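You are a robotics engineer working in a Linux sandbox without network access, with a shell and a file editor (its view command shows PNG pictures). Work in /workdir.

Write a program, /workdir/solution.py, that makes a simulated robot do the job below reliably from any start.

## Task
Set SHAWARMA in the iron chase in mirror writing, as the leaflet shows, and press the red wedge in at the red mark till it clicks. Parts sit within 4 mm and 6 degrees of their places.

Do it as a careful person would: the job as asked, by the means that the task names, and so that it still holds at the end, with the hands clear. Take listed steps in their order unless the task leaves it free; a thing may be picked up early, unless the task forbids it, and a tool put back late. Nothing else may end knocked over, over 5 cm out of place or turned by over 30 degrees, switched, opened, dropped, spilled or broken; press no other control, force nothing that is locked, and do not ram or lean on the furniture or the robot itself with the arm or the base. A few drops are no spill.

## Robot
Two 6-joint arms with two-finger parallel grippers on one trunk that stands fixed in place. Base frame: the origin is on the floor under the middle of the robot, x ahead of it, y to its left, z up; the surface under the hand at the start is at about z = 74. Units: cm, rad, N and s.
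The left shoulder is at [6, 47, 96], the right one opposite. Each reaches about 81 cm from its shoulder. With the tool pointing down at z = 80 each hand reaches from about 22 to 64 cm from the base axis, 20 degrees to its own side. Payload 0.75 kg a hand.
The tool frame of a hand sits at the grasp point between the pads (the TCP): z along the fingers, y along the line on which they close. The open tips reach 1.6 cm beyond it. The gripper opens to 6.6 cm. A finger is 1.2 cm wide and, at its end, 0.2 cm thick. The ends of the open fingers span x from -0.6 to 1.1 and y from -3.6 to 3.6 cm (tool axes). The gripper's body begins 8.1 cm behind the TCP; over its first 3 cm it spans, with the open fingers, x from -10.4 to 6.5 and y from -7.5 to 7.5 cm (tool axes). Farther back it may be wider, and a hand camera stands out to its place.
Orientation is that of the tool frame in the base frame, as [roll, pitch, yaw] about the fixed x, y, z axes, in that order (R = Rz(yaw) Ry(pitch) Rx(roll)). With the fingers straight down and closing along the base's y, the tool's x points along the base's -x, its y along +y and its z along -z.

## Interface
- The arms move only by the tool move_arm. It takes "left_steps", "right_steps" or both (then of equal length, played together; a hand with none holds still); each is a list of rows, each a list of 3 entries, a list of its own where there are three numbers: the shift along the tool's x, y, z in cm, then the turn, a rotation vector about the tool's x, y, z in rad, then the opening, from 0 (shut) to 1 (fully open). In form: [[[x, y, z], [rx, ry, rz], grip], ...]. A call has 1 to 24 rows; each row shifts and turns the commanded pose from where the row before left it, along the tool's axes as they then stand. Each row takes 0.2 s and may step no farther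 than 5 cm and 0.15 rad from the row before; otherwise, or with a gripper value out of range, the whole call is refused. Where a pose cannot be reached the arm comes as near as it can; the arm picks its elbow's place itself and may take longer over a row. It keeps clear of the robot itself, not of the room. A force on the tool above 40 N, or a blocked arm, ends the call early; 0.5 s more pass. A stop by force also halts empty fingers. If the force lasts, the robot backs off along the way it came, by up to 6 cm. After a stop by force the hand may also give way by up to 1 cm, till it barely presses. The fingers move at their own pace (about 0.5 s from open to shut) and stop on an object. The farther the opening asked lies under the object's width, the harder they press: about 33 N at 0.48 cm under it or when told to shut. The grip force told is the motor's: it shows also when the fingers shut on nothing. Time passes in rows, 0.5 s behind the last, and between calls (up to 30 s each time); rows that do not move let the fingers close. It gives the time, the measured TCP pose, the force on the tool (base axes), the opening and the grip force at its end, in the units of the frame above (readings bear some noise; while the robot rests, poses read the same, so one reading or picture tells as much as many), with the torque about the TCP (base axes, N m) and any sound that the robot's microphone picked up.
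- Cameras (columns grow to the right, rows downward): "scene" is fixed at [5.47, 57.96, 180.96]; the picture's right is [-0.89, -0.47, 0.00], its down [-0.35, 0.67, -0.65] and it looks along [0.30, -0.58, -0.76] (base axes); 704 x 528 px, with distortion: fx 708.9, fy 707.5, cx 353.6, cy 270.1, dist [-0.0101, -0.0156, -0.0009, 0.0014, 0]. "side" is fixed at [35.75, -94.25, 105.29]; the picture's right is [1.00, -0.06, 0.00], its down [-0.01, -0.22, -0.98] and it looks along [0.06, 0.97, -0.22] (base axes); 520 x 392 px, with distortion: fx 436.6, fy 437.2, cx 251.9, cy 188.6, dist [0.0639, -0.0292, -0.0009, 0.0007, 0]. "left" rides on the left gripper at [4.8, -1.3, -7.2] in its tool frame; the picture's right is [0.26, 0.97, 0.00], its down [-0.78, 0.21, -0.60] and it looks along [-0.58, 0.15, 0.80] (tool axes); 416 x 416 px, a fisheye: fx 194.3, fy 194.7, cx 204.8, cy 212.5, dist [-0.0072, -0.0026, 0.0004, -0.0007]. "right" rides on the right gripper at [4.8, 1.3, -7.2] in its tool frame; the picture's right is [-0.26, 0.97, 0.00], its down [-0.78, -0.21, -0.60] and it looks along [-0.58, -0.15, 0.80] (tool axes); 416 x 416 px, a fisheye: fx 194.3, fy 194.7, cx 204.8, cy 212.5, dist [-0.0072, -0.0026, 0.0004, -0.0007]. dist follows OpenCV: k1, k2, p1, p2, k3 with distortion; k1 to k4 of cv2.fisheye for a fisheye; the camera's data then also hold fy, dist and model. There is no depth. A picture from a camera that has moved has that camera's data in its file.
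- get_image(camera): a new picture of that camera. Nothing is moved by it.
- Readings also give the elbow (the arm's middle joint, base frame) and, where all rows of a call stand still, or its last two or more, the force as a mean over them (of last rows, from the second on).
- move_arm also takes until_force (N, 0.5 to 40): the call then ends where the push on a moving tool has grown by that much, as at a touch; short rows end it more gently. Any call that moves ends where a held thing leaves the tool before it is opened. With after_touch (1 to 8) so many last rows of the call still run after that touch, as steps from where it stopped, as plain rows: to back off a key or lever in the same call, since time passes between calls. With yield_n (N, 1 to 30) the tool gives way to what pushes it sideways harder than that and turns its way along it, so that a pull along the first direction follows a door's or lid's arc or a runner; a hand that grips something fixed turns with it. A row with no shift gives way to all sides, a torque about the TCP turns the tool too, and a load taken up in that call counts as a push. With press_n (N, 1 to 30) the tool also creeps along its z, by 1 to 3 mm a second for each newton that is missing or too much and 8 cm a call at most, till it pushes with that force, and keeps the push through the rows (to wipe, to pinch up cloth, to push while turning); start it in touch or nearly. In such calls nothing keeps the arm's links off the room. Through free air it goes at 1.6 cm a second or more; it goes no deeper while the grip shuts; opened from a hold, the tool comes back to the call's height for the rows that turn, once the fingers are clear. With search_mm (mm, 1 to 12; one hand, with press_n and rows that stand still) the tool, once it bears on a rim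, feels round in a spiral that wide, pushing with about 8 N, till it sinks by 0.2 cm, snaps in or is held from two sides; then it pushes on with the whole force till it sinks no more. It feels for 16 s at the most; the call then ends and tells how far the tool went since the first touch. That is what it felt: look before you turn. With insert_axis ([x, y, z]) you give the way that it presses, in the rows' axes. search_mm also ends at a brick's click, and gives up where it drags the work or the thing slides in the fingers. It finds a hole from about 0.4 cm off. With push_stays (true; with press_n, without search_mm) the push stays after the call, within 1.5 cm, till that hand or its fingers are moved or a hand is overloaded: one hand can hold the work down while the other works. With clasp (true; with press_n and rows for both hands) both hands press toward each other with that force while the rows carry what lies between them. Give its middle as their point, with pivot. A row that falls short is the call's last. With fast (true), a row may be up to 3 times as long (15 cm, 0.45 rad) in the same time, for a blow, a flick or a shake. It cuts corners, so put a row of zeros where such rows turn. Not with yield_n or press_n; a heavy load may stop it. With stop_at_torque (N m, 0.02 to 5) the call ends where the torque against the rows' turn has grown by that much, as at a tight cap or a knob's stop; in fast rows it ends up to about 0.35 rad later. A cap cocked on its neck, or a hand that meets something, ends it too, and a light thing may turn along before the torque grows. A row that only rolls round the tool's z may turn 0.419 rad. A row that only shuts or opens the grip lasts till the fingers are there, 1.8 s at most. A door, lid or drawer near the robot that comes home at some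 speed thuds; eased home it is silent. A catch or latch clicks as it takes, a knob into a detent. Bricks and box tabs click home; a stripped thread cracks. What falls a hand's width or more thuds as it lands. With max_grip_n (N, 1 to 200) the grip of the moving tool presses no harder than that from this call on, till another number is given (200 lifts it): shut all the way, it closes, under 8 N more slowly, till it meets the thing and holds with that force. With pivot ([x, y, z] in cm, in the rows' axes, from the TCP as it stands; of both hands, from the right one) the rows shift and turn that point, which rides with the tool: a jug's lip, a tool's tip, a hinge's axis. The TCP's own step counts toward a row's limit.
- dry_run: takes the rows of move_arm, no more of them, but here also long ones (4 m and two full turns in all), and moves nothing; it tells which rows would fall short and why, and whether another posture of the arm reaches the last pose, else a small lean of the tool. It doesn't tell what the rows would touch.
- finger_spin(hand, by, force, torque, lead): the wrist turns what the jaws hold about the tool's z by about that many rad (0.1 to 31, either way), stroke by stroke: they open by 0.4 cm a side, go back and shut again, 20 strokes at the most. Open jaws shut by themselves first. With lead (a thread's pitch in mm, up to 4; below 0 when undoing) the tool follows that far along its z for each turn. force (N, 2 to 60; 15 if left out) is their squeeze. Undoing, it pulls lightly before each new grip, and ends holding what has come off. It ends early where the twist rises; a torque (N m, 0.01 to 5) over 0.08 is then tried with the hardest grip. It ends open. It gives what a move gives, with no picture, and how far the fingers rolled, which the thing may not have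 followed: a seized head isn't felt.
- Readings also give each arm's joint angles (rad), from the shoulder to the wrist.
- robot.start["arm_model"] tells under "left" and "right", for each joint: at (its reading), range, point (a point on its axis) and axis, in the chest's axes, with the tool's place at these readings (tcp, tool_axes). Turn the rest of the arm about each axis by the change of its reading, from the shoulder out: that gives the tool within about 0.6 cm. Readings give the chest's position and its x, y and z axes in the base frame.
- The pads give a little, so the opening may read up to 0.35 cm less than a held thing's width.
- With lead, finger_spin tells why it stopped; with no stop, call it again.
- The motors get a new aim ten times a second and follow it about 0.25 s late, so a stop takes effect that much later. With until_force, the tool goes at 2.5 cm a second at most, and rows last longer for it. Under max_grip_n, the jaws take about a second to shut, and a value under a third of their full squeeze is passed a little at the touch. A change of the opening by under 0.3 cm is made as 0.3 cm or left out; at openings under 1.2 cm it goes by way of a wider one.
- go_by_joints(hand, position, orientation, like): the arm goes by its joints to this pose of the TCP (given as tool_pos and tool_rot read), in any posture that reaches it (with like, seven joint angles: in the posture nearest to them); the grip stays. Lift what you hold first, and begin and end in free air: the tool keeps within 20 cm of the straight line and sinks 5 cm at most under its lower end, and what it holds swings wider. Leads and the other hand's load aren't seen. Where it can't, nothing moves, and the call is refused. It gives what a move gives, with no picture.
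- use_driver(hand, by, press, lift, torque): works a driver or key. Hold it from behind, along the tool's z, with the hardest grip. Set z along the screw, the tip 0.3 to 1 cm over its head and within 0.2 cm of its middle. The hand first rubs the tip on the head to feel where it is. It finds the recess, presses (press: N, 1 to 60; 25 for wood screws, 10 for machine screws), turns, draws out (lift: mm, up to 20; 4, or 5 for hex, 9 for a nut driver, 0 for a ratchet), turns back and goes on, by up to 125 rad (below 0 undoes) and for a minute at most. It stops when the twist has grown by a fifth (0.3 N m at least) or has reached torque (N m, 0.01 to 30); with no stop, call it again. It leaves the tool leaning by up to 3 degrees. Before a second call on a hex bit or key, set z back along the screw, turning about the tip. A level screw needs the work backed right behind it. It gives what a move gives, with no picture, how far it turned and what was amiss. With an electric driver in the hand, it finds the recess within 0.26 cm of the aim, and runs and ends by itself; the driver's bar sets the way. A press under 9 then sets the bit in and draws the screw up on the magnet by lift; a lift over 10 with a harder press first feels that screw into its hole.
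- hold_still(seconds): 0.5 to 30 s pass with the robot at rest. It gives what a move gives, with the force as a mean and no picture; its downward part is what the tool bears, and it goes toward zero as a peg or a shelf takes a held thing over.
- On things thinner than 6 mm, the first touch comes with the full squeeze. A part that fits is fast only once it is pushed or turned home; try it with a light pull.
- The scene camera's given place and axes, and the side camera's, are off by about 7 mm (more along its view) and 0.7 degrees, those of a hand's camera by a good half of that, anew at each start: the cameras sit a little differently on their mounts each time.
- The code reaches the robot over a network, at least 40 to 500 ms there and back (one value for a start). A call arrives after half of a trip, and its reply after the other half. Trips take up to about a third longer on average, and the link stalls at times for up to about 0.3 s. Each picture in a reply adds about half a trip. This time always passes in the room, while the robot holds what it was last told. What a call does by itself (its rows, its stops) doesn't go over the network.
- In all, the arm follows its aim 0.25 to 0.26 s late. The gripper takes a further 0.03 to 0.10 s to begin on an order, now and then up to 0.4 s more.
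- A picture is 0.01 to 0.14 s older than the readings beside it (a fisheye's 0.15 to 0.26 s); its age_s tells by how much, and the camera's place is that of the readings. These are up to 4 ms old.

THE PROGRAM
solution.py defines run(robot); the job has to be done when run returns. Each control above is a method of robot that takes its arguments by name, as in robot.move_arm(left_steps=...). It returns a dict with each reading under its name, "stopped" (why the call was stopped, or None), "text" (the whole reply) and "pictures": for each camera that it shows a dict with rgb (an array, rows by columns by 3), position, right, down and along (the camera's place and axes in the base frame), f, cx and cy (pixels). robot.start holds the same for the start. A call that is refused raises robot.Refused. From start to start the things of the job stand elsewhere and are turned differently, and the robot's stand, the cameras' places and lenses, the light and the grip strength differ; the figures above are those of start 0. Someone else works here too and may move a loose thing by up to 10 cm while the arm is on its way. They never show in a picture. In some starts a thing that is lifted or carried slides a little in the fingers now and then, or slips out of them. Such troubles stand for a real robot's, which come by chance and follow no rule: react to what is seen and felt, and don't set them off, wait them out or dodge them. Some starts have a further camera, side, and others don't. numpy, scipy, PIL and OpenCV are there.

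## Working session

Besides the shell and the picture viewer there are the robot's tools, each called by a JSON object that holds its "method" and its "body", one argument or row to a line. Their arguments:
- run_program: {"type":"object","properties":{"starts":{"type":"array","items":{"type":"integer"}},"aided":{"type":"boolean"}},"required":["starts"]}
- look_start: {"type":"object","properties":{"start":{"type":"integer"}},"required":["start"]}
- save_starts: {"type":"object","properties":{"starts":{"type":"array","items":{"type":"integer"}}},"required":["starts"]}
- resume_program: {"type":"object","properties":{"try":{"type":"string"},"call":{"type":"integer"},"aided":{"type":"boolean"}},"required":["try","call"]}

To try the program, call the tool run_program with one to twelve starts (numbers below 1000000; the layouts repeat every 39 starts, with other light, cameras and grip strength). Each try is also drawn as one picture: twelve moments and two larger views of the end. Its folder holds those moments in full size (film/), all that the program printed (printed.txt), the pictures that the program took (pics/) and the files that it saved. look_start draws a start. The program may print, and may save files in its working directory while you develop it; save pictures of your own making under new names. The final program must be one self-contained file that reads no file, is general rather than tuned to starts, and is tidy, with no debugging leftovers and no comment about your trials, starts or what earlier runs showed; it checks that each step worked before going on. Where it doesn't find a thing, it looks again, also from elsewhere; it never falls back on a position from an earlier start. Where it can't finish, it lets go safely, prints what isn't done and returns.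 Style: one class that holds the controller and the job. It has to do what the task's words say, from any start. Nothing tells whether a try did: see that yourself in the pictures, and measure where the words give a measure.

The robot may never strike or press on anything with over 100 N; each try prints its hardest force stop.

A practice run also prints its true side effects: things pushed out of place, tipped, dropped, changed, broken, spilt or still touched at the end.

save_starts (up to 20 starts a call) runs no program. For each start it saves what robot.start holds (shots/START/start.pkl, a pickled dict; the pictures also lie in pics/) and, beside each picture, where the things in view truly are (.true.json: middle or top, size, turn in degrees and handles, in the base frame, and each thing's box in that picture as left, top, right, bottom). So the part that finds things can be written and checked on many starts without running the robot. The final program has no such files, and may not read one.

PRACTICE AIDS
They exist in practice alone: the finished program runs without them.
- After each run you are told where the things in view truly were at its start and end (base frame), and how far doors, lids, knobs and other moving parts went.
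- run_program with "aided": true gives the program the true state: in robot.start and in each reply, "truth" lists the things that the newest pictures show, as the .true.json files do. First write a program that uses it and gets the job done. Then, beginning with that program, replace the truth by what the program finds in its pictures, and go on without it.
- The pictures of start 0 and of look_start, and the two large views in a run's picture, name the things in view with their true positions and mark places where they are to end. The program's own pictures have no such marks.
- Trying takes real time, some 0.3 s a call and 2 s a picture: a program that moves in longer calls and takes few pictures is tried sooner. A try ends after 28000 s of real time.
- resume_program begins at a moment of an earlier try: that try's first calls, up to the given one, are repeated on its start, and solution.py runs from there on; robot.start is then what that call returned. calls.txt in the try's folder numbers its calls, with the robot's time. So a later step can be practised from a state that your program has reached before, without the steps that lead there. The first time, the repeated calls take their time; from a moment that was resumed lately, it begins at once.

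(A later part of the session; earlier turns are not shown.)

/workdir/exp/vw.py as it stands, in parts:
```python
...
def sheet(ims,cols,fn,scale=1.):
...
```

View /workdir/v/a.png

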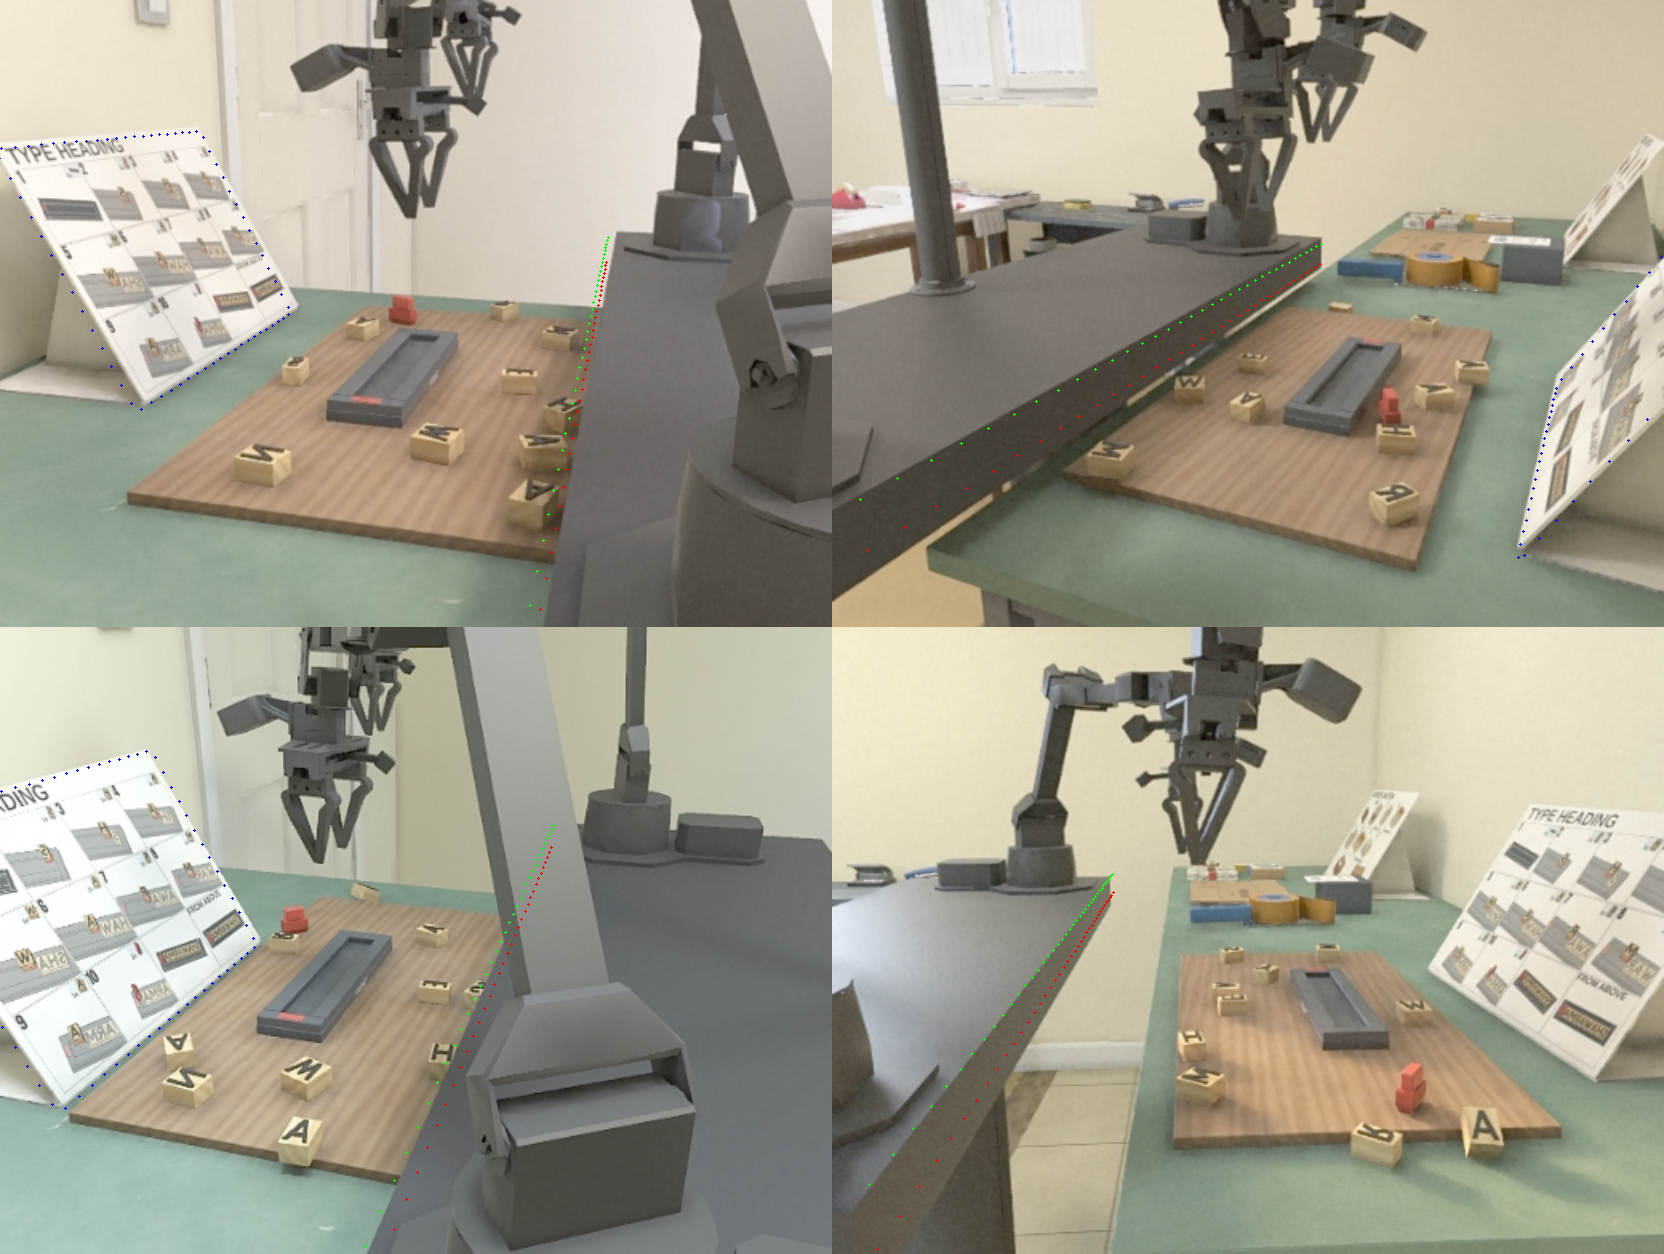

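```bash
cd /workdir; ls; ls exp; cat exp/kin.py; cat exp/cam.py
```

```text
exp
pics
runs
shots
solution.py
start0
summ.py
v
a10.py
a2.py
a3.py
a4.py
a5.py
a6.py
a7.py
a8.py
a9.py
cam.py
e1.py
e2.py
e3.py
fit0.py
glyphs.pkl
kin.py
mounts.pkl
views.pkl
vw.py
import numpy as np, time, pickle, os, sys
from scipy.spatial.transform import Rotation as Rot
np.set_printoptions(precision=3,suppress=True,linewidth=200)
def rx(a): return Rot.from_rotvec([a,0,0]).as_matrix()
def ry(a): return Rot.from_rotvec([0,a,0]).as_matrix()
def rz(a): return Rot.from_rotvec([0,0,a]).as_matrix()
def pose(R,p):
    T=np.eye(4); T[:3,:3]=R; T[:3,3]=p; return T
R0=np.array([[0,0,1.],[0,1,0],[-1,0,0]])
SH={'left':np.array([6,47,96.]),'right':np.array([6,-47,96.])}
SG={'left':np.array([-1,1,1,-1,1,-1.]),'right':np.ones(6)}
UP=np.array([5.955,0,30.]); LF=30.; LT=19.974
def fk(h,a):
    R1=rz(a[0]); R2=R1@ry(a[1]); e=SH[h]+R2@UP; R3=R2@ry(a[2]-np.pi/2); w=e+R3[:,0]*LF
    R=R3@rx(a[3])@ry(a[4])@rx(a[5])@R0
    return pose(R,w+R[:,2]*LT)
def ik(h,T):
    w=T[:3,3]-T[:3,2]*LT-SH[h]; a1=np.arctan2(w[1],w[0]); r=np.hypot(w[0],w[1]); d=np.linalg.norm(w); LU=np.linalg.norm(UP)
    A=np.arccos(np.clip((LU**2+d*d-LF**2)/(2*LU*d),-1,1)); B=np.arccos(np.clip((LF**2+d*d-LU**2)/(2*LF*d),-1,1)); el=np.arctan2(w[2],r)
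    a2=np.arctan2(UP[2],UP[0])-el-A; p=B-el; a3=p-a2+np.pi/2
    M=(rz(a1)@ry(p)).T@T[:3,:3]@R0.T
    a5=np.arccos(np.clip(M[0,0],-1,1)); a4=np.arctan2(M[1,0],-M[2,0]); a6=np.arctan2(M[0,1],M[0,2])
    return np.array([a1,a2,a3,a4,a5,a6])
def readT(r,h): return pose(Rot.from_euler('xyz',r[h+'_tool_rot']).as_matrix(),r[h+'_tool_pos'])
def readq(r,h): return np.delete(np.array(r[h+'_joint angles']),2)*SG[h]
def down(yaw,p,tilt=0): return pose(rz(yaw)@rx(np.pi)@ry(tilt),p)
def rows(A,B,g,step=2.5,rstep=.14,n=1):
    D=np.linalg.inv(A)@B; v=Rot.from_matrix(D[:3,:3]).as_rotvec()
    n=int(max(n,np.ceil(np.linalg.norm(D[:3,3])/step),np.ceil(np.linalg.norm(v)/rstep)))
    return [[(Rot.from_rotvec(-v*i/n).apply(D[:3,3]/n)).tolist(),(v/n).tolist(),g] for i in range(n)]
class X:
    def __init__(s,robot):
        s.robot=robot; s.r=robot.start; s.cmd={h:readT(s.r,h) for h in SH}; s.g={h:1. for h in SH}; s.log=[]; s.pics=[]; s.tag=''
    def rec(s,kind,h):
        s.log.append(dict(kind=kind,h=h,tag=s.tag,cmd=s.cmd[h].copy(),r={k:v for k,v in s.r.items() if k not in('pictures','truth')}))
    def jump(s,h,T):
        s.r=s.robot.go_by_joints(hand=h,position=T[:3,3].tolist(),orientation=Rot.from_matrix(T[:3,:3]).as_euler('xyz').tolist()); s.cmd[h]=T.copy(); s.rec('jump',h)
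    def move(s,h,T,g=None,n=1,**kw):
        if g is not None: s.g[h]=g
        rw=rows(s.cmd[h],T,s.g[h],n=n)
        for i in range(0,len(rw),24): s.r=s.robot.move_arm(**{h+'_steps':rw[i:i+24]},**kw)
        s.cmd[h]=T.copy(); s.rec('move',h)
        if s.r['stopped']: print('STOPPED',s.tag,s.r['stopped'])
    def pic(s,c):
        r=s.robot.get_image(camera=c); p=dict(r['pictures'][c]); p.update(cam=c,tag=s.tag,truth=r.get('truth'),r={k:v for k,v in s.r.items() if k not in('pictures','truth')}); s.pics.append(p); return p
    def save(s): pickle.dump(dict(log=s.log,pics=s.pics,truth=s.robot.start.get('truth')),open('data.pkl','wb'))
import cv2
def inv(T):
    R=T[:3,:3].T; return pose(R,-R@T[:3,3])
def apply(T,P): return np.asarray(P)@T[:3,:3].T+T[:3,3]
def twist(d): return pose(Rot.from_rotvec(d[3:]).as_matrix(),d[:3])
def untw(T): return np.r_[T[:3,3],Rot.from_matrix(T[:3,:3]).as_rotvec()]
def camT(p):
    U,_,V=np.linalg.svd(np.c_[p['right'],p['down'],p['along']]); return pose(U@V,p['position'])
def proj(p,P):
    x,y,z=np.moveaxis(P,-1,0); k=p['dist']
    if p['model']=='fisheye':
        r=np.hypot(x,y)+1e-9; t=np.arctan2(r,z); t2=t*t; s=t*(1+t2*(k[0]+t2*(k[1]+t2*(k[2]+t2*k[3]))))/r; u,v=x*s,y*s
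    else:
        x,y=x/z,y/z; r=x*x+y*y; s=1+r*(k[0]+r*(k[1]+r*k[4])); u=x*s+2*k[2]*x*y+k[3]*(r+2*x*x); v=y*s+k[2]*(r+2*y*y)+2*k[3]*x*y
    return np.stack([p['f']*u+p['cx'],p['fy']*v+p['cy']],-1)
def samp(im,uv):
    uv=np.asarray(uv,np.float32); sh=uv.shape[:-1]; m=uv.reshape(sh[0],-1,2)
    return cv2.remap(im,m[...,0].copy(),m[...,1].copy(),cv2.INTER_LINEAR).reshape(sh+im.shape[2:])
```

```bash
cd /workdir; cat exp/fit0.py; cat exp/vw.py; cat exp/e3.py; cat summ.py
```

```text
def edges(p,Pc,Tc,W,reach):
    im=p.setdefault('im',p['rgb'].astype(np.float32))
    uv=proj(p,Pc); t=proj(p,Pc+Tc*.01)-uv; t/=np.linalg.norm(t,axis=1,keepdims=True); n=np.c_[-t[:,1],t[:,0]]
    s=np.arange(-reach-4,reach+5); pr=0
    for k in (-1,0,1): pr=pr+samp(im,uv[:,None]+n[:,None]*s[:,None]+k*t[:,None])/3
    a=(pr[:,:-6]+pr[:,1:-5])/2; b=(pr[:,6:]+pr[:,5:-1])/2; g=pr[:,4:-2]-pr[:,2:-4]
    mag=np.linalg.norm(g,axis=2)
    gate=np.clip(((np.log(b+6)-np.log(a+6))*W[:,None]).sum(2)*2-.7,0,1)
    sc=gate*mag/(20+(a+b).mean(2)/2); m=mag[:,1:-1]
    sc=sc[:,1:-1]*(m>=mag[:,:-2])*(m>mag[:,2:])*np.exp(-.5*(s[4:-4]/reach)**2)
    i=sc.argmax(1); r=np.arange(len(i)); l,c,h=mag[r,i],mag[r,i+1],mag[r,i+2]
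    off=s[4:-4][i]+np.clip(.5*(l-h)/(l-2*c+h-1e-6),-.5,.5)
    w=np.clip(sc[r,i]/.15,0,1)*(sc[r,i]>.03)
    H,Wd=im.shape[:2]; tg=uv+n*off[:,None]
    ok=(tg[:,0]>4)&(tg[:,0]<Wd-5)&(tg[:,1]>4)&(tg[:,1]<H-5)
    if p['model']=='fisheye': ok&=np.hypot(tg[:,0]-p['cx'],tg[:,1]-p['cy'])<205
    return tg,n,w*ok
def solve(p,T,P,tg,n,w,T0,L,scale):
    for it in range(4):
        uv=proj(p,apply(T,P)); r=((tg-uv)*n).sum(1)
        J=np.stack([((proj(p,apply(twist(e)@T,P))-uv)*n).sum(1) for e in np.eye(6)*1e-4],1)/1e-4
        ww=w/(1+(r/scale)**2)**2/scale**2
        e=untw(T0@inv(T))
        T=twist(np.linalg.solve(J.T@(J*ww[:,None])+L,J.T@(ww*r)+L@e))@T
    return T,r
def seg(a,b,step,lo=0,hi=1):
    a=np.array(a,float); b=np.array(b,float); l=np.linalg.norm(b-a); k=max(1,int(l*(hi-lo)/step)); s=lo+(hi-lo)*(np.arange(k)+.5)/k
    return a+s[:,None]*(b-a),np.tile((b-a)/l,(k,1))
def segn(a,b,k,lo=0,hi=1):
    a=np.array(a,float); b=np.array(b,float); l=np.linalg.norm(b-a); s=np.linspace(lo,hi,k)
    return a+s[:,None]*(b-a),np.tile((b-a)/l,(k,1))
def finger(F,o):
    Ps=[];Ts=[]
    for s in (-1,1):
        G=F.reshape(-1,3)*[1,s,1]+[0,s*o/2,0]
        for a,b,k,lo,hi in ((0,1,14,.35,.92),(2,3,4,.3,.7),(4,5,20,.08,.9)):
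            P,T=segn(G[a],G[b],k,lo,hi); Ps.append(P); Ts.append(T*s)
    return np.vstack(Ps),np.vstack(Ts)
FINGER=[np.array([[.82,0,1.6],[.82,.2,1.6],[-.15,0,1.6],[-.15,.2,1.6],[-2.7,.7,-5.4],[-2.7,2.6,-5.4],[2,2.6,-4],[2,.55,-4]]),
 np.array([[x,y,z] for x,z in((2,-4),(2.75,-4.4),(2.95,-5),(2.4,-6.2),(-2.7,-5.4)) for y in(.6,2.9)])]
def hullmask(p,m,Pc):
    s=np.linspace(0,1,5)[:,None,None,None]; Q=(Pc[None,:,None]*s+Pc[None,None]*(1-s)).reshape(-1,3)
    cv2.fillConvexPoly(m,cv2.convexHull(np.round(proj(p,Q)).astype(np.int32)),1)
def fmask(p,M,o):
    m=np.zeros(p['rgb'].shape[:2],np.uint8)
    for s in(-1,1):
        for H in FINGER: hullmask(p,m,apply(inv(M),H*[1,s,1]+[0,s*o/2,0]))
    m[365:]=1
    return cv2.dilate(m,np.ones((9,9),np.uint8))
def boxsil(lo,hi,c,step):
    lo=np.array(lo,float);hi=np.array(hi,float); B=np.array([lo,hi]); Ps=[];Ts=[]
    vis=lambda a,s:(c[a]-B[s,a])*(2*s-1)>0
    for a in range(3):
        b,d=(a+1)%3,(a+2)%3
        for sb in(0,1):
            for sd in(0,1):
                if vis(b,sb)!=vis(d,sd):
                    p0=lo.copy(); p0[b]=B[sb,b]; p0[d]=B[sd,d]; p1=p0.copy(); p1[a]=hi[a]
                    P,T=seg(p0,p1,step); sg=np.sign(np.cross(p0-c,T[0])@(p0-(lo+hi)/2)); Ps.append(P); Ts.append(T*sg)
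    return np.vstack(Ps),np.vstack(Ts)
def hits(c,P,lo,hi,far=.98):
    d=P-c; d=np.where(abs(d)<1e-9,1e-9,d); a=(np.array(lo)-c)/d; b=(np.array(hi)-c)/d; t0=np.minimum(a,b).max(1); t1=np.maximum(a,b).min(1)
    return (t0<t1)&(t1>0)&(t0<far)
def kit(c,G):
    z1,z2,hw,hl,e,r0,r1,rw=G
    out=[]
    P,T=boxsil([-20,-31,-1.2],[14,31,0],c,1.); k=~hits(c,P,[-4.2,-13.5,0],[4.2,13.5,2.6]); out.append((P[k],T[k],0))
    P,T=boxsil([-hw,-hl,0],[hw,hl,z1],c,.5); k=abs(P[:,1])<e-.8; out.append((P[k],T[k],1))
    P,T=boxsil([-hw,-hl,0],[hw,hl,z2],c,.4); k=abs(P[:,1])>e+.4; out.append((P[k],T[k],2))
    P,T=boxsil([-rw,r0,z2],[rw,r1,z2+.001],c,.35); k=abs(T[:,2])<.5; out.append((P[k],T[k],3))
    return np.vstack([o[0] for o in out]),np.vstack([o[1] for o in out]),np.concatenate([np.full(len(o[0]),o[2]) for o in out])
WK=np.array([[-2.5,2.5,0],[2,0,-2],[2,0,-2],[-1.5,1.5,0]])
import cv2,numpy as np
def sheet(ims,cols,fn,scale=1.):
    H=max(i.shape[0] for i in ims); W=max(i.shape[1] for i in ims)
    out=[]
    for i in ims:
        if i.ndim==2: i=np.dstack([i]*3)
        o=np.zeros((H,W,3),np.uint8); o[:i.shape[0],:i.shape[1]]=np.clip(i,0,255); out.append(o)
    while len(out)%cols: out.append(out[0]*0)
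    im=np.vstack([np.hstack(out[i:i+cols]) for i in range(0,len(out),cols)])
    if scale!=1: im=cv2.resize(im,None,fx=scale,fy=scale,interpolation=cv2.INTER_CUBIC if scale>1 else cv2.INTER_AREA)
    cv2.imwrite('/workdir/v/'+fn+'.png',im[...,::-1])
def lean(h,p,yaw,extra=0):
    p=np.array(p,float); d=p-SH[h]; az=np.arctan2(d[1],d[0])
    for t in np.arange(extra,1.2,.05):
        R=rz(az)@ry(-t)@rz(-az)@rz(yaw)@rx(np.pi)
        if np.linalg.norm(p-R[:,2]*LT-SH[h])<57.5: break
    return pose(R,p)
def run(robot):
    x=X(robot); rng=np.random.default_rng(int(robot.start['left_tool_pos'][1]*100)%1000)
    th=robot.start['truth']; ch=[t for t in th if t['name']=='iron chase'][0]['centre']
    park={'left':down(np.pi,[32,52,102]),'right':down(np.pi,[32,-52,102])}
    for h in SH: x.move(h,park[h])
    x.tag='scene'; x.pic('scene')
    def go(h,T):
        q=ik(h,T)
        if abs(q[5])>2.9 or q[4]>2.1: return False
        try: x.jump(h,T)
        except robot.Refused as e: print('refused',x.tag,e); return False
        x.r=robot.hold_still(seconds=.5); x.rec('hold',h); x.pic(h); return True
    for h,sg in (('right',-1),('left',1)):
        x.tag='fingers'; go(h,lean(h,[ch[0]-10,ch[1]+sg*20,88],np.pi))
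        for g in (.8,.6,.4,.2,0,1):
            x.move(h,x.cmd[h],g=g,n=4); x.pic(h)
        x.tag='survey'
        for px,py in ((-10,28),(5,28),(5,10),(-10,10)):
            go(h,lean(h,[max(ch[0]+px,30),ch[1]+sg*py,93],np.pi))
        x.tag='chase'
        for i in range(10):
            go(h,lean(h,[ch[0]+rng.uniform(-2,2),ch[1]+sg*rng.uniform(0,13),rng.uniform(83,88)],(1 if i<5 else -1)*np.pi/2+rng.uniform(-.3,.3),rng.uniform(0,.4)))
        x.tag='up'; T=x.cmd[h].copy(); T[2,3]=92; go(h,T)
        for t in th:
            if ('block' in t['name'] or 'wedge' in t['name']) and t['centre'][1]*sg>0:
                x.tag=t['name']; c=np.array(t['centre'])
                for k in range(3):
                    yaw=np.pi+rng.uniform(-1.5,1.5)
                    if c[0]>50: yaw=-sg*np.pi/2*(1 if k else -1)+rng.uniform(-.3,.3)
                    p=c+[rng.uniform(-1,1),rng.uniform(-1,1),(11,8,6.5)[k]]; p[0]=min(max(p[0],25),55)
                    go(h,lean(h,p,yaw,rng.uniform(0,.3)))
        x.tag='up'; T=x.cmd[h].copy(); T[2,3]=95; T[0,3]-=3*(T[0,3]>40); go(h,T)
        x.jump(h,park[h])
    x.tag='body'
    x.jump('left',pose(rx(np.pi/2+.3)@rz(np.pi/2),[36,17,100]))
    for yaw in np.arange(-.8,3.3,np.pi/4):
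        try: x.jump('right',down(np.pi+yaw,[36,-10,90])); x.r=robot.hold_still(seconds=.5); x.pic('left'); x.pic('right'); x.pic('side');x.pic('scene')
        except robot.Refused as e: print(e)
    x.save()
import json,pickle,numpy as np
for s in range(40):
    st=pickle.load(open(f'shots/{s}/start.pkl','rb'))
    th={}
    best=None
    for c in st['pictures']:
        t=json.load(open(f'shots/{s}/pics/000_{c}.true.json'))['things']
        if best is None or len(t)>len(best): best=t
    print('START',s,list(st['pictures']),st['left_tool_pos'],st['right_tool_pos'],st['chest position'],st['pictures']['scene']['position'],st['pictures']['scene']['rgb'].shape,st['pictures']['scene']['f'])
    print('   ','; '.join(f"{t['name'].replace('letter ','').replace(' block','')} {t['centre'][0]},{t['centre'][1]},{t['centre'][2]} y{t['yaw']:.0f}"+(f" TILT{t['tilt']}" if t['tilt'] else '') for t in best))
```

```bash
cd /workdir; python summ.py | grep -v START | cut -c1-520 | awk '{print NR-1 ":" $0}' | head -14; python - <<'E'
import json
print(json.dumps(json.load(open('/workdir/shots/27/pics/000_scene.true.json')))[:3500])
E
```

```text
0:    s 41.9,17.4,76.3 y-65; h 35.2,-21.3,76.3 y10; a 59.6,-40.7,75.8 y-12 TILT25; w 62.8,-12.5,76.3 y0; a 39.9,-2.6,76.3 y-97; r 50.5,-41.1,75.1 y-126; m 36.0,-31.5,76.3 y55; a 46.3,5.9,76.3 y-34; red wedge 55.4,-34.7,77.1 y142; e 40.5,-8.0,76.3 y-85; type kit board 50.5,-8.0,74.6 y-90; iron chase 53.5,-8.0,76.3 y-90; n 58.0,18.0,76.3 y-97
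1:    s 33.8,24.3,76.3 y166; h 29.5,17.3,76.3 y147; a 47.5,-20.9,76.3 y-30; w 32.8,-22.8,76.3 y92; a 43.3,13.0,76.3 y-97; r 60.1,-16.3,76.3 y73; m 55.4,-23.9,76.3 y-87; a 52.8,17.6,76.3 y30; red wedge 53.5,-29.0,77.1 y-90; e 35.5,-3.0,76.3 y-85; iron chase 48.5,-3.0,76.3 y-90; type kit board 45.5,-3.0,74.6 y-90; n 53.0,23.0,76.3 y-97
2:    s 53.5,4.2,76.3 y24; h 35.1,-14.2,76.3 y-116; a 46.5,-36.5,75.3 y165 TILT90; w 58.5,-6.2,76.0 y-114 TILT26; a 37.7,23.5,76.3 y174; r 52.6,-30.7,76.3 y-76; m 42.2,-26.3,76.3 y-170; a 38.5,16.3,76.3 y-100; red wedge 50.8,-12.9,77.1 y-96; e 30.5,-3.0,76.3 y-85; iron chase 43.5,-3.0,76.3 y-90; type kit board 40.5,-3.0,74.6 y-90; n 48.0,23.0,76.3 y-97
3:    s 28.4,7.8,76.3 y126; h 31.6,33.0,76.3 y-28; a 53.3,-9.9,76.3 y-84; w 41.8,31.0,76.3 y-110; a 52.5,16.7,76.3 y149; r 57.4,-14.5,76.3 y110; m 40.6,-7.1,76.3 y142; a 54.0,7.9,76.3 y4; red wedge 52.3,-16.4,77.1 y-152; e 30.5,12.0,76.3 y-85; iron chase 43.5,12.0,76.3 y-90; type kit board 40.5,12.0,74.6 y-90; n 48.0,38.0,76.3 y-97; type leaflet 69.3,13.7,87.3 y-91
4:    s 52.9,22.0,76.3 y100; h 27.6,-2.9,76.3 y63; a 53.6,-7.7,76.3 y-57; w 33.6,15.0,76.3 y169; a 42.8,19.8,76.3 y-2; r 31.3,-30.3,75.8 y-131 TILT27; m 31.2,7.7,76.3 y43; a 27.2,20.0,76.3 y100; red wedge 56.2,-21.6,77.1 y-11; e 30.5,2.0,76.3 y-85; iron chase 43.5,2.0,76.3 y-90; type kit board 40.5,2.0,74.6 y-90; n 48.0,28.0,76.3 y-97
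5:    s 38.8,30.1,75.1 y81; h 54.2,-22.4,75.7 y87 TILT23; a 43.7,-28.9,76.3 y-173; w 34.1,16.9,76.3 y70; a 51.0,19.9,76.3 y-65; r 34.4,-33.2,76.3 y-125; m 49.2,-0.6,76.3 y149; a 22.5,4.3,76.3 y90; red wedge 46.3,-17.4,77.1 y-127; iron chase 38.5,-3.0,76.3 y-90; type kit board 35.5,-3.0,74.6 y-90; e 25.5,-3.0,76.3 y-85; n 43.0,23.0,76.3 y-97; type leaflet 72.0,-7.6,87.3 y-92
6:    s 59.6,14.6,76.3 y-150; h 33.0,13.0,76.3 y-102; a 31.1,-23.7,76.3 y10; w 63.7,-6.8,75.9 y45 TILT22; a 50.9,30.3,75.3 y16 TILT90; r 46.6,-19.7,76.3 y6; m 38.0,-27.1,76.3 y-85; a 44.0,14.1,76.3 y127; red wedge 55.6,-20.8,77.1 y-23; e 35.5,-3.0,76.3 y-85; type kit board 45.5,-3.0,74.6 y-90; iron chase 48.5,-3.0,76.3 y-90; n 53.0,23.0,76.3 y-97
7:    s 56.3,7.7,76.3 y46; h 26.4,18.9,76.3 y88; a 39.4,-19.7,76.3 y-42; w 26.2,3.0,76.3 y-48; a 39.4,30.0,75.1 y-175; r 54.9,-12.6,76.3 y149; m 54.3,-31.8,76.3 y-144; a 30.7,25.2,76.3 y-144; red wedge 57.1,-19.6,77.1 y-97; e 30.5,-3.0,76.3 y-85; iron chase 43.5,-3.0,76.3 y-90; type kit board 40.5,-3.0,74.6 y-90; n 48.0,23.0,76.3 y-97; type leaflet 72.4,-5.3,87.3 y-93
8:    s 27.9,39.7,75.0 y16 TILT90; h 47.2,-6.7,76.3 y-73; a 30.3,-5.7,76.3 y174; w 21.9,-4.0,76.3 y25; a 49.0,5.9,76.3 y-51; r 49.6,-18.6,76.3 y-36; m 23.0,-22.1,76.3 y-82; a 52.0,15.5,76.3 y-74; red wedge 45.4,-1.3,77.1 y25; iron chase 38.5,7.0,76.3 y-90; e 25.5,7.0,76.3 y-85; type kit board 35.5,7.0,74.6 y-90; n 43.0,33.0,76.3 y-97; type leaflet 70.2,2.4,87.3 y-93
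9:    s 49.5,0.0,76.3 y-174; h 20.2,5.2,76.3 y153; a 47.6,-18.0,76.3 y-14; w 30.2,15.0,76.3 y80; a 20.8,23.9,76.3 y-14; r 31.4,-31.7,76.3 y-29; m 22.8,-20.2,76.3 y73; a 21.2,14.3,76.3 y108; red wedge 44.4,-25.7,77.1 y-109; iron chase 38.5,-3.0,76.3 y-90; type kit board 35.5,-3.0,74.6 y-90; e 25.5,-3.0,76.3 y-85; n 43.0,23.0,76.3 y-97; type leaflet 72.5,-12.6,87.3 y-90
10:    s 27.3,26.9,76.3 y137; h 31.2,20.4,76.3 y-178; a 58.4,-24.1,76.0 y-85 TILT36; w 52.5,-8.1,76.3 y-124; a 35.5,-7.0,76.3 y-20; r 37.9,-19.9,76.3 y-161; m 52.2,10.2,76.3 y15; a 25.6,5.5,76.3 y-3; red wedge 55.1,-0.3,77.1 y167; e 30.5,2.0,76.3 y-85; iron chase 43.5,2.0,76.3 y-90; type kit board 40.5,2.0,74.6 y-90; n 48.0,28.0,76.3 y-97
11:    s 28.8,30.2,76.3 y19; h 37.0,26.8,76.3 y90; a 50.9,3.5,76.3 y117; w 56.7,-5.0,76.3 y172; a 32.9,-3.7,76.3 y97; r 40.2,-15.5,76.3 y-142; m 35.3,-22.2,76.3 y-161; a 42.9,31.8,76.3 y-2; red wedge 52.2,-19.2,77.1 y46; e 30.5,7.0,76.3 y-85; iron chase 43.5,7.0,76.3 y-90; type kit board 40.5,7.0,74.6 y-90; n 48.0,33.0,76.3 y-97
12:    s 28.7,17.7,76.3 y175; h 31.9,4.4,76.3 y119; a 57.5,3.5,76.3 y175; w 37.2,-28.4,76.3 y134; a 39.5,7.8,76.3 y104; r 31.2,-10.5,76.3 y-173; m 56.4,-16.1,76.3 y27; a 40.5,14.1,76.3 y-108; red wedge 50.8,-26.9,77.1 y-179; e 35.5,-3.0,76.3 y-85; iron chase 48.5,-3.0,76.3 y-90; type kit board 45.5,-3.0,74.6 y-90; n 53.0,23.0,76.3 y-97
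13:    s 31.6,14.2,76.3 y92; h 52.6,-8.4,76.3 y-60; a 35.2,-26.8,76.3 y165; w 34.0,22.9,76.3 y6; a 32.7,29.3,76.3 y-169; r 36.8,-8.2,76.3 y-16; m 50.4,-28.9,76.3 y156; a 55.8,10.5,76.3 y-161; red wedge 51.4,-0.2,77.1 y56; e 30.5,2.0,76.3 y-85; iron chase 43.5,2.0,76.3 y-90; type kit board 40.5,2.0,74.6 y-90; n 48.0,28.0,76.3 y-97
{"time_s": 0.0, "things": [{"name": "letter s block", "centre": [29.7, 35.9, 75.0], "size": [2.0, 3.6, 2.3], "yaw": -34.0, "tilt": 90, "foot_top_z": [74.0, 76.0], "box": [347, 450, 379, 476]}, {"name": "letter h block", "centre": [55.1, -20.1, 76.3], "size": [2.4, 3.6, 2.3], "yaw": 162.0, "tilt": 0, "foot_top_z": [75.2, 77.5], "box": [385, 171, 407, 191]}, {"name": "letter a block", "centre": [51.7, 7.5, 76.3], "size": [2.6, 3.6, 2.3], "yaw": -163.0, "tilt": 0, "foot_top_z": [75.2, 77.5], "box": [326, 254, 347, 279]}, {"name": "letter w block", "centre": [35.8, 18.4, 76.3], "size": [3.4, 3.6, 2.3], "yaw": 54.0, "tilt": 0, "foot_top_z": [75.2, 77.5], "box": [372, 331, 404, 363]}, {"name": "letter a block", "centre": [28.8, 15.5, 76.3], "size": [2.6, 3.6, 2.3], "yaw": 46.0, "tilt": 0, "foot_top_z": [75.2, 77.5], "box": [426, 337, 453, 368]}, {"name": "letter r block", "centre": [40.4, -32.7, 75.1], "size": [2.2, 3.6, 2.3], "yaw": 25.0, "tilt": 90, "foot_top_z": [74.0, 76.2], "box": [485, 171, 498, 185]}, {"name": "letter m block", "centre": [52.0, -12.8, 76.3], "size": [3.0, 3.6, 2.3], "yaw": -80.0, "tilt": 0, "foot_top_z": [75.2, 77.5], "box": [381, 194, 404, 215]}, {"name": "letter a block", "centre": [39.5, 32.6, 76.3], "size": [2.6, 3.6, 2.3], "yaw": 71.0, "tilt": 0, "foot_top_z": [75.2, 77.5], "box": [297, 387, 329, 423]}, {"name": "red wedge", "centre": [52.0, -27.5, 77.1], "size": [1.6, 3.6, 3.8], "yaw": 38.0, "tilt": 0, "foot_top_z": [75.2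, 79.0], "box": [421, 154, 433, 178]}, {"name": "letter e block", "centre": [30.5, 2.0, 76.3], "size": [1.8, 3.6, 2.3], "yaw": -85.0, "tilt": 0, "foot_top_z": [75.2, 77.5], "box": [453, 282, 479, 304]}, {"name": "iron chase", "centre": [43.5, 2.0, 76.3], "size": [26.3, 7.6, 2.3], "yaw": -90.0, "tilt": 0, "foot_top_z": [75.2, 77.5], "box": [334, 213, 448, 327]}, {"name": "type kit board", "centre": [40.5, 2.0, 74.6], "size": [62.0, 34.0, 1.2], "yaw": -90.0, "tilt": 0, "foot_top_z": [74.0, 75.2], "box": [211, 163, 552, 472]}, {"name": "letter n block", "centre": [48.0, 28.0, 76.3], "size": [2.8, 3.6, 2.3], "yaw": -97.0, "tilt": 0, "foot_top_z": [75.2, 77.5], "box": [266, 340, 298, 372]}]}
```

View /workdir/start0/pics/000_scene.png

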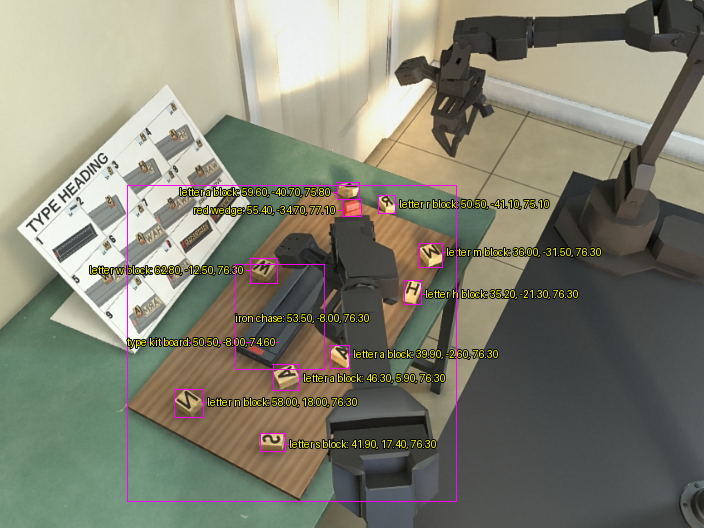

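```bash
cd /workdir; grep -l "sag\|least_squares" exp/a*.py; wc -l exp/a*.py; cat exp/a7.py; cat exp/a8.py | head -60
```

```text
exp/a10.py
exp/a3.py
exp/a4.py
exp/a7.py
   65 exp/a10.py
   13 exp/a2.py
   21 exp/a3.py
   42 exp/a4.py
   41 exp/a5.py
   38 exp/a6.py
   27 exp/a7.py
   36 exp/a8.py
   32 exp/a9.py
  315 total
for f in 'kin vw cam fit0'.split(): exec(open(f'exp/{f}.py').read())
G,V=pickle.load(open('exp/views.pkl','rb'))
def dif(U,T): return np.r_[U[:3,3]-T[:3,3],Rot.from_matrix(U[:3,:3]@T[:3,:3].T).as_rotvec()]
def jac(h,q):
    T=fk(h,q); return np.array([dif(fk(h,q+e),T)/1e-5 for e in np.eye(6)*1e-5]).T
def skew(v): return np.cross(np.eye(3),v)
for p in V:
    h=p['cam']; R=readT(p['r'],h); U=p['K']@inv(p['T'])@inv(p['M']); p['e']=dif(U,R); q=ik(h,R); J=jac(h,q)
    P,tg,n,w,kd,r=p['A']; Pw=apply(p['K'],P); f=lambda U:proj(p,apply(inv(U@p['M']),Pw)); uv=f(U)
    D=np.stack([((f(pose(Rot.from_rotvec(e[3:]).as_matrix()@U[:3,:3],U[:3,3]+e[:3]))-uv)*n).sum(1) for e in np.eye(6)*1e-4],1)/1e-4
    ww=w/(1+(r/.6)**2)**2/.6**2; p['C']=np.linalg.inv(D.T@(D*ww[:,None])+np.diag([1]*3+[300]*3))
    B=np.eye(6); B[:3,3:]=-skew(R[:3,3]-[40,0,80])
    p['f_']=dict(const=np.eye(6)*([.5]*3+[.05]*3),base=B[:,3:]*.02,joint=J*.03,tool=np.vstack([R[:3,:3],np.zeros((3,3))])*.2,toolr=np.vstack([np.zeros((3,3)),R[:3,:3]])*.005,sag=J[:,[1,2,4]]*J[2,[1,2,4]]/50*.02,
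      lin=np.kron(np.eye(6)*([.1]*3+[.01]*3),((R[:3,3]-[40,0,80])/20)[None]),rotlin=np.kron(np.eye(6)*([.1]*3+[.005]*3),R[:3,:3].reshape(1,9)),
      jrot=np.vstack([J[:3]*0,J[3:]])*.03)
    p['q']=q
for use in ('const','const tool','const jrot tool','const joint','const base joint','const base joint tool toolr','const base joint tool toolr sag','const base joint tool toolr jrot','const base joint tool toolr sag jrot lin rotlin'):
    res=[]
    for s in (9,27,37,38,0,34):
      for h in SH:
        P=[p for p in V if p['s']==s and p['cam']==h and p['good']>60]
        A=[np.hstack([p['f_'][k] for k in use.split()]) for p in P]; W=[np.linalg.inv(p['C']*2+np.diag([.04]*3+[.003]*3)**2) for p in P]
        H=np.eye(A[0].shape[1])+sum(a.T@w@a for a,w in zip(A,W)); g=sum(a.T@w@p['e'] for a,w,p in zip(A,W,P))
        for a,w,p in zip(A,W,P):
            if np.trace(p['C'][:3,:3])<.1**2: res.append(p['e']-a@np.linalg.solve(H-a.T@w@a,g-a.T@w@p['e']))
        if use=='const base joint tool toolr': x=np.linalg.solve(H,g); print('     ',s,h,np.round(x[6:9]*20),np.round(x[9:15]*30),np.round(x[15:18]*.2,2),np.round(x[18:]*5))
    res=np.array(res); print(use,len(res),1.48*np.median(abs(res),0),np.percentile(abs(res),97,axis=0))
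for f in 'kin vw cam fit0'.split(): exec(open(f'exp/{f}.py').read())
G,V=pickle.load(open('exp/views.pkl','rb'))
S=50; g=(np.arange(220)-109.5)/S; X,Y=np.meshgrid(g,-g)
out={}; ims=[]
for L in 'shawrmen':
    A=[]
    for p in V:
        if p['good']<60: continue
        for t in p['truth']:
            if t['name']==f'letter {L} block' and t['tilt']==0:
                O=p['T']@inv(p['K'])@pose(rz(np.radians(t['yaw'])),[*t['centre'][:2],t['foot_top_z'][1]]); c=inv(O)[:3,3]; d=np.linalg.norm(c)
                if d<19 and c[2]/d>.85:
                    uv=proj(p,apply(O,np.dstack([X,Y,0*X])))
                    if samp(fmask(p,p['M'],6.6),uv).any() or np.hypot(uv[...,0]-205,uv[...,1]-212).max()>200: continue
                    A.append((d,samp(p['rgb'].astype(np.float32),uv)))
    m=np.mean([a for d,a in A],0)
    mask=((abs(X)<t['size'][0]/2+.6)&(abs(Y)<1.7)).astype(np.uint8)
    for it in range(3):
        B=[];Ws=[]
        for d,a in A:
            try: cc,W=cv2.findTransformECC(m[...,1],a[...,1],np.eye(2,3,dtype=np.float32),cv2.MOTION_AFFINE,(3,50,1e-5),mask,1)
            except cv2.error: continue
            if cc>.8: B.append((d,cv2.warpAffine(a,W,(220,220),flags=cv2.INTER_LINEAR|cv2.WARP_INVERSE_MAP,borderMode=cv2.BORDER_REPLICATE)))
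        m=(sum(a/d**4 for d,a in B)/sum(1/d**4 for d,a in B)).astype(np.float32)
    print(L,len(A),len(B)); out[L]=m; im=cv2.resize(m,None,fx=1.8,fy=1.8).astype(np.uint8)
    for k in np.arange(-2,2.1,.5): j=int(198+k*90); im[j,::9]=(0,255,255); im[::9,j]=(0,255,255)
    ims.append(im)
pickle.dump(out,open('exp/glyphs.pkl','wb'))
o=[]
for p in V:
    for t in p['truth']:
        if t['name']=='red wedge':
            c=apply(p['T']@inv(p['K']),t['centre']); u,v=proj(p,c).astype(int); cw=(p['K']@inv(p['T']))[:3,3]-t['centre']; d=np.linalg.norm(c)
            if d<20 and np.hypot(u-205,v-212)<165 and not fmask(p,p['M'],6.6)[v-12:v+12,u-12:u+12].any() and (cw[2]/d<.85 or t['tilt']>0): o.append((d,cv2.resize(p['rgb'][v-36:v+36,u-36:u+36],(396,396),interpolation=cv2.INTER_CUBIC)))
o.sort(key=lambda a:a[0]); print(len(o))
sheet(ims+[a for d,a in o[:8]],4,'a')
```

```bash
cd /workdir; python - <<'E'
import pickle,numpy as np
exec(open('exp/vw.py').read())
ims=[]
for s in (27,37,34):
    d=pickle.load(open(f'runs/006_start{s}/data.pkl','rb'))
    P=d['pics']
    sv=[p for p in P if p['tag']=='survey']; ch=[p for p in P if p['tag']=='chase']; w=[p for p in P if 'wedge' in p['tag']]
    ims+=[sv[1]['rgb'],sv[5]['rgb'],ch[2]['rgb'],w[1]['rgb']]
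sheet(ims,4,'s')
E
```

```text
(no output)
```

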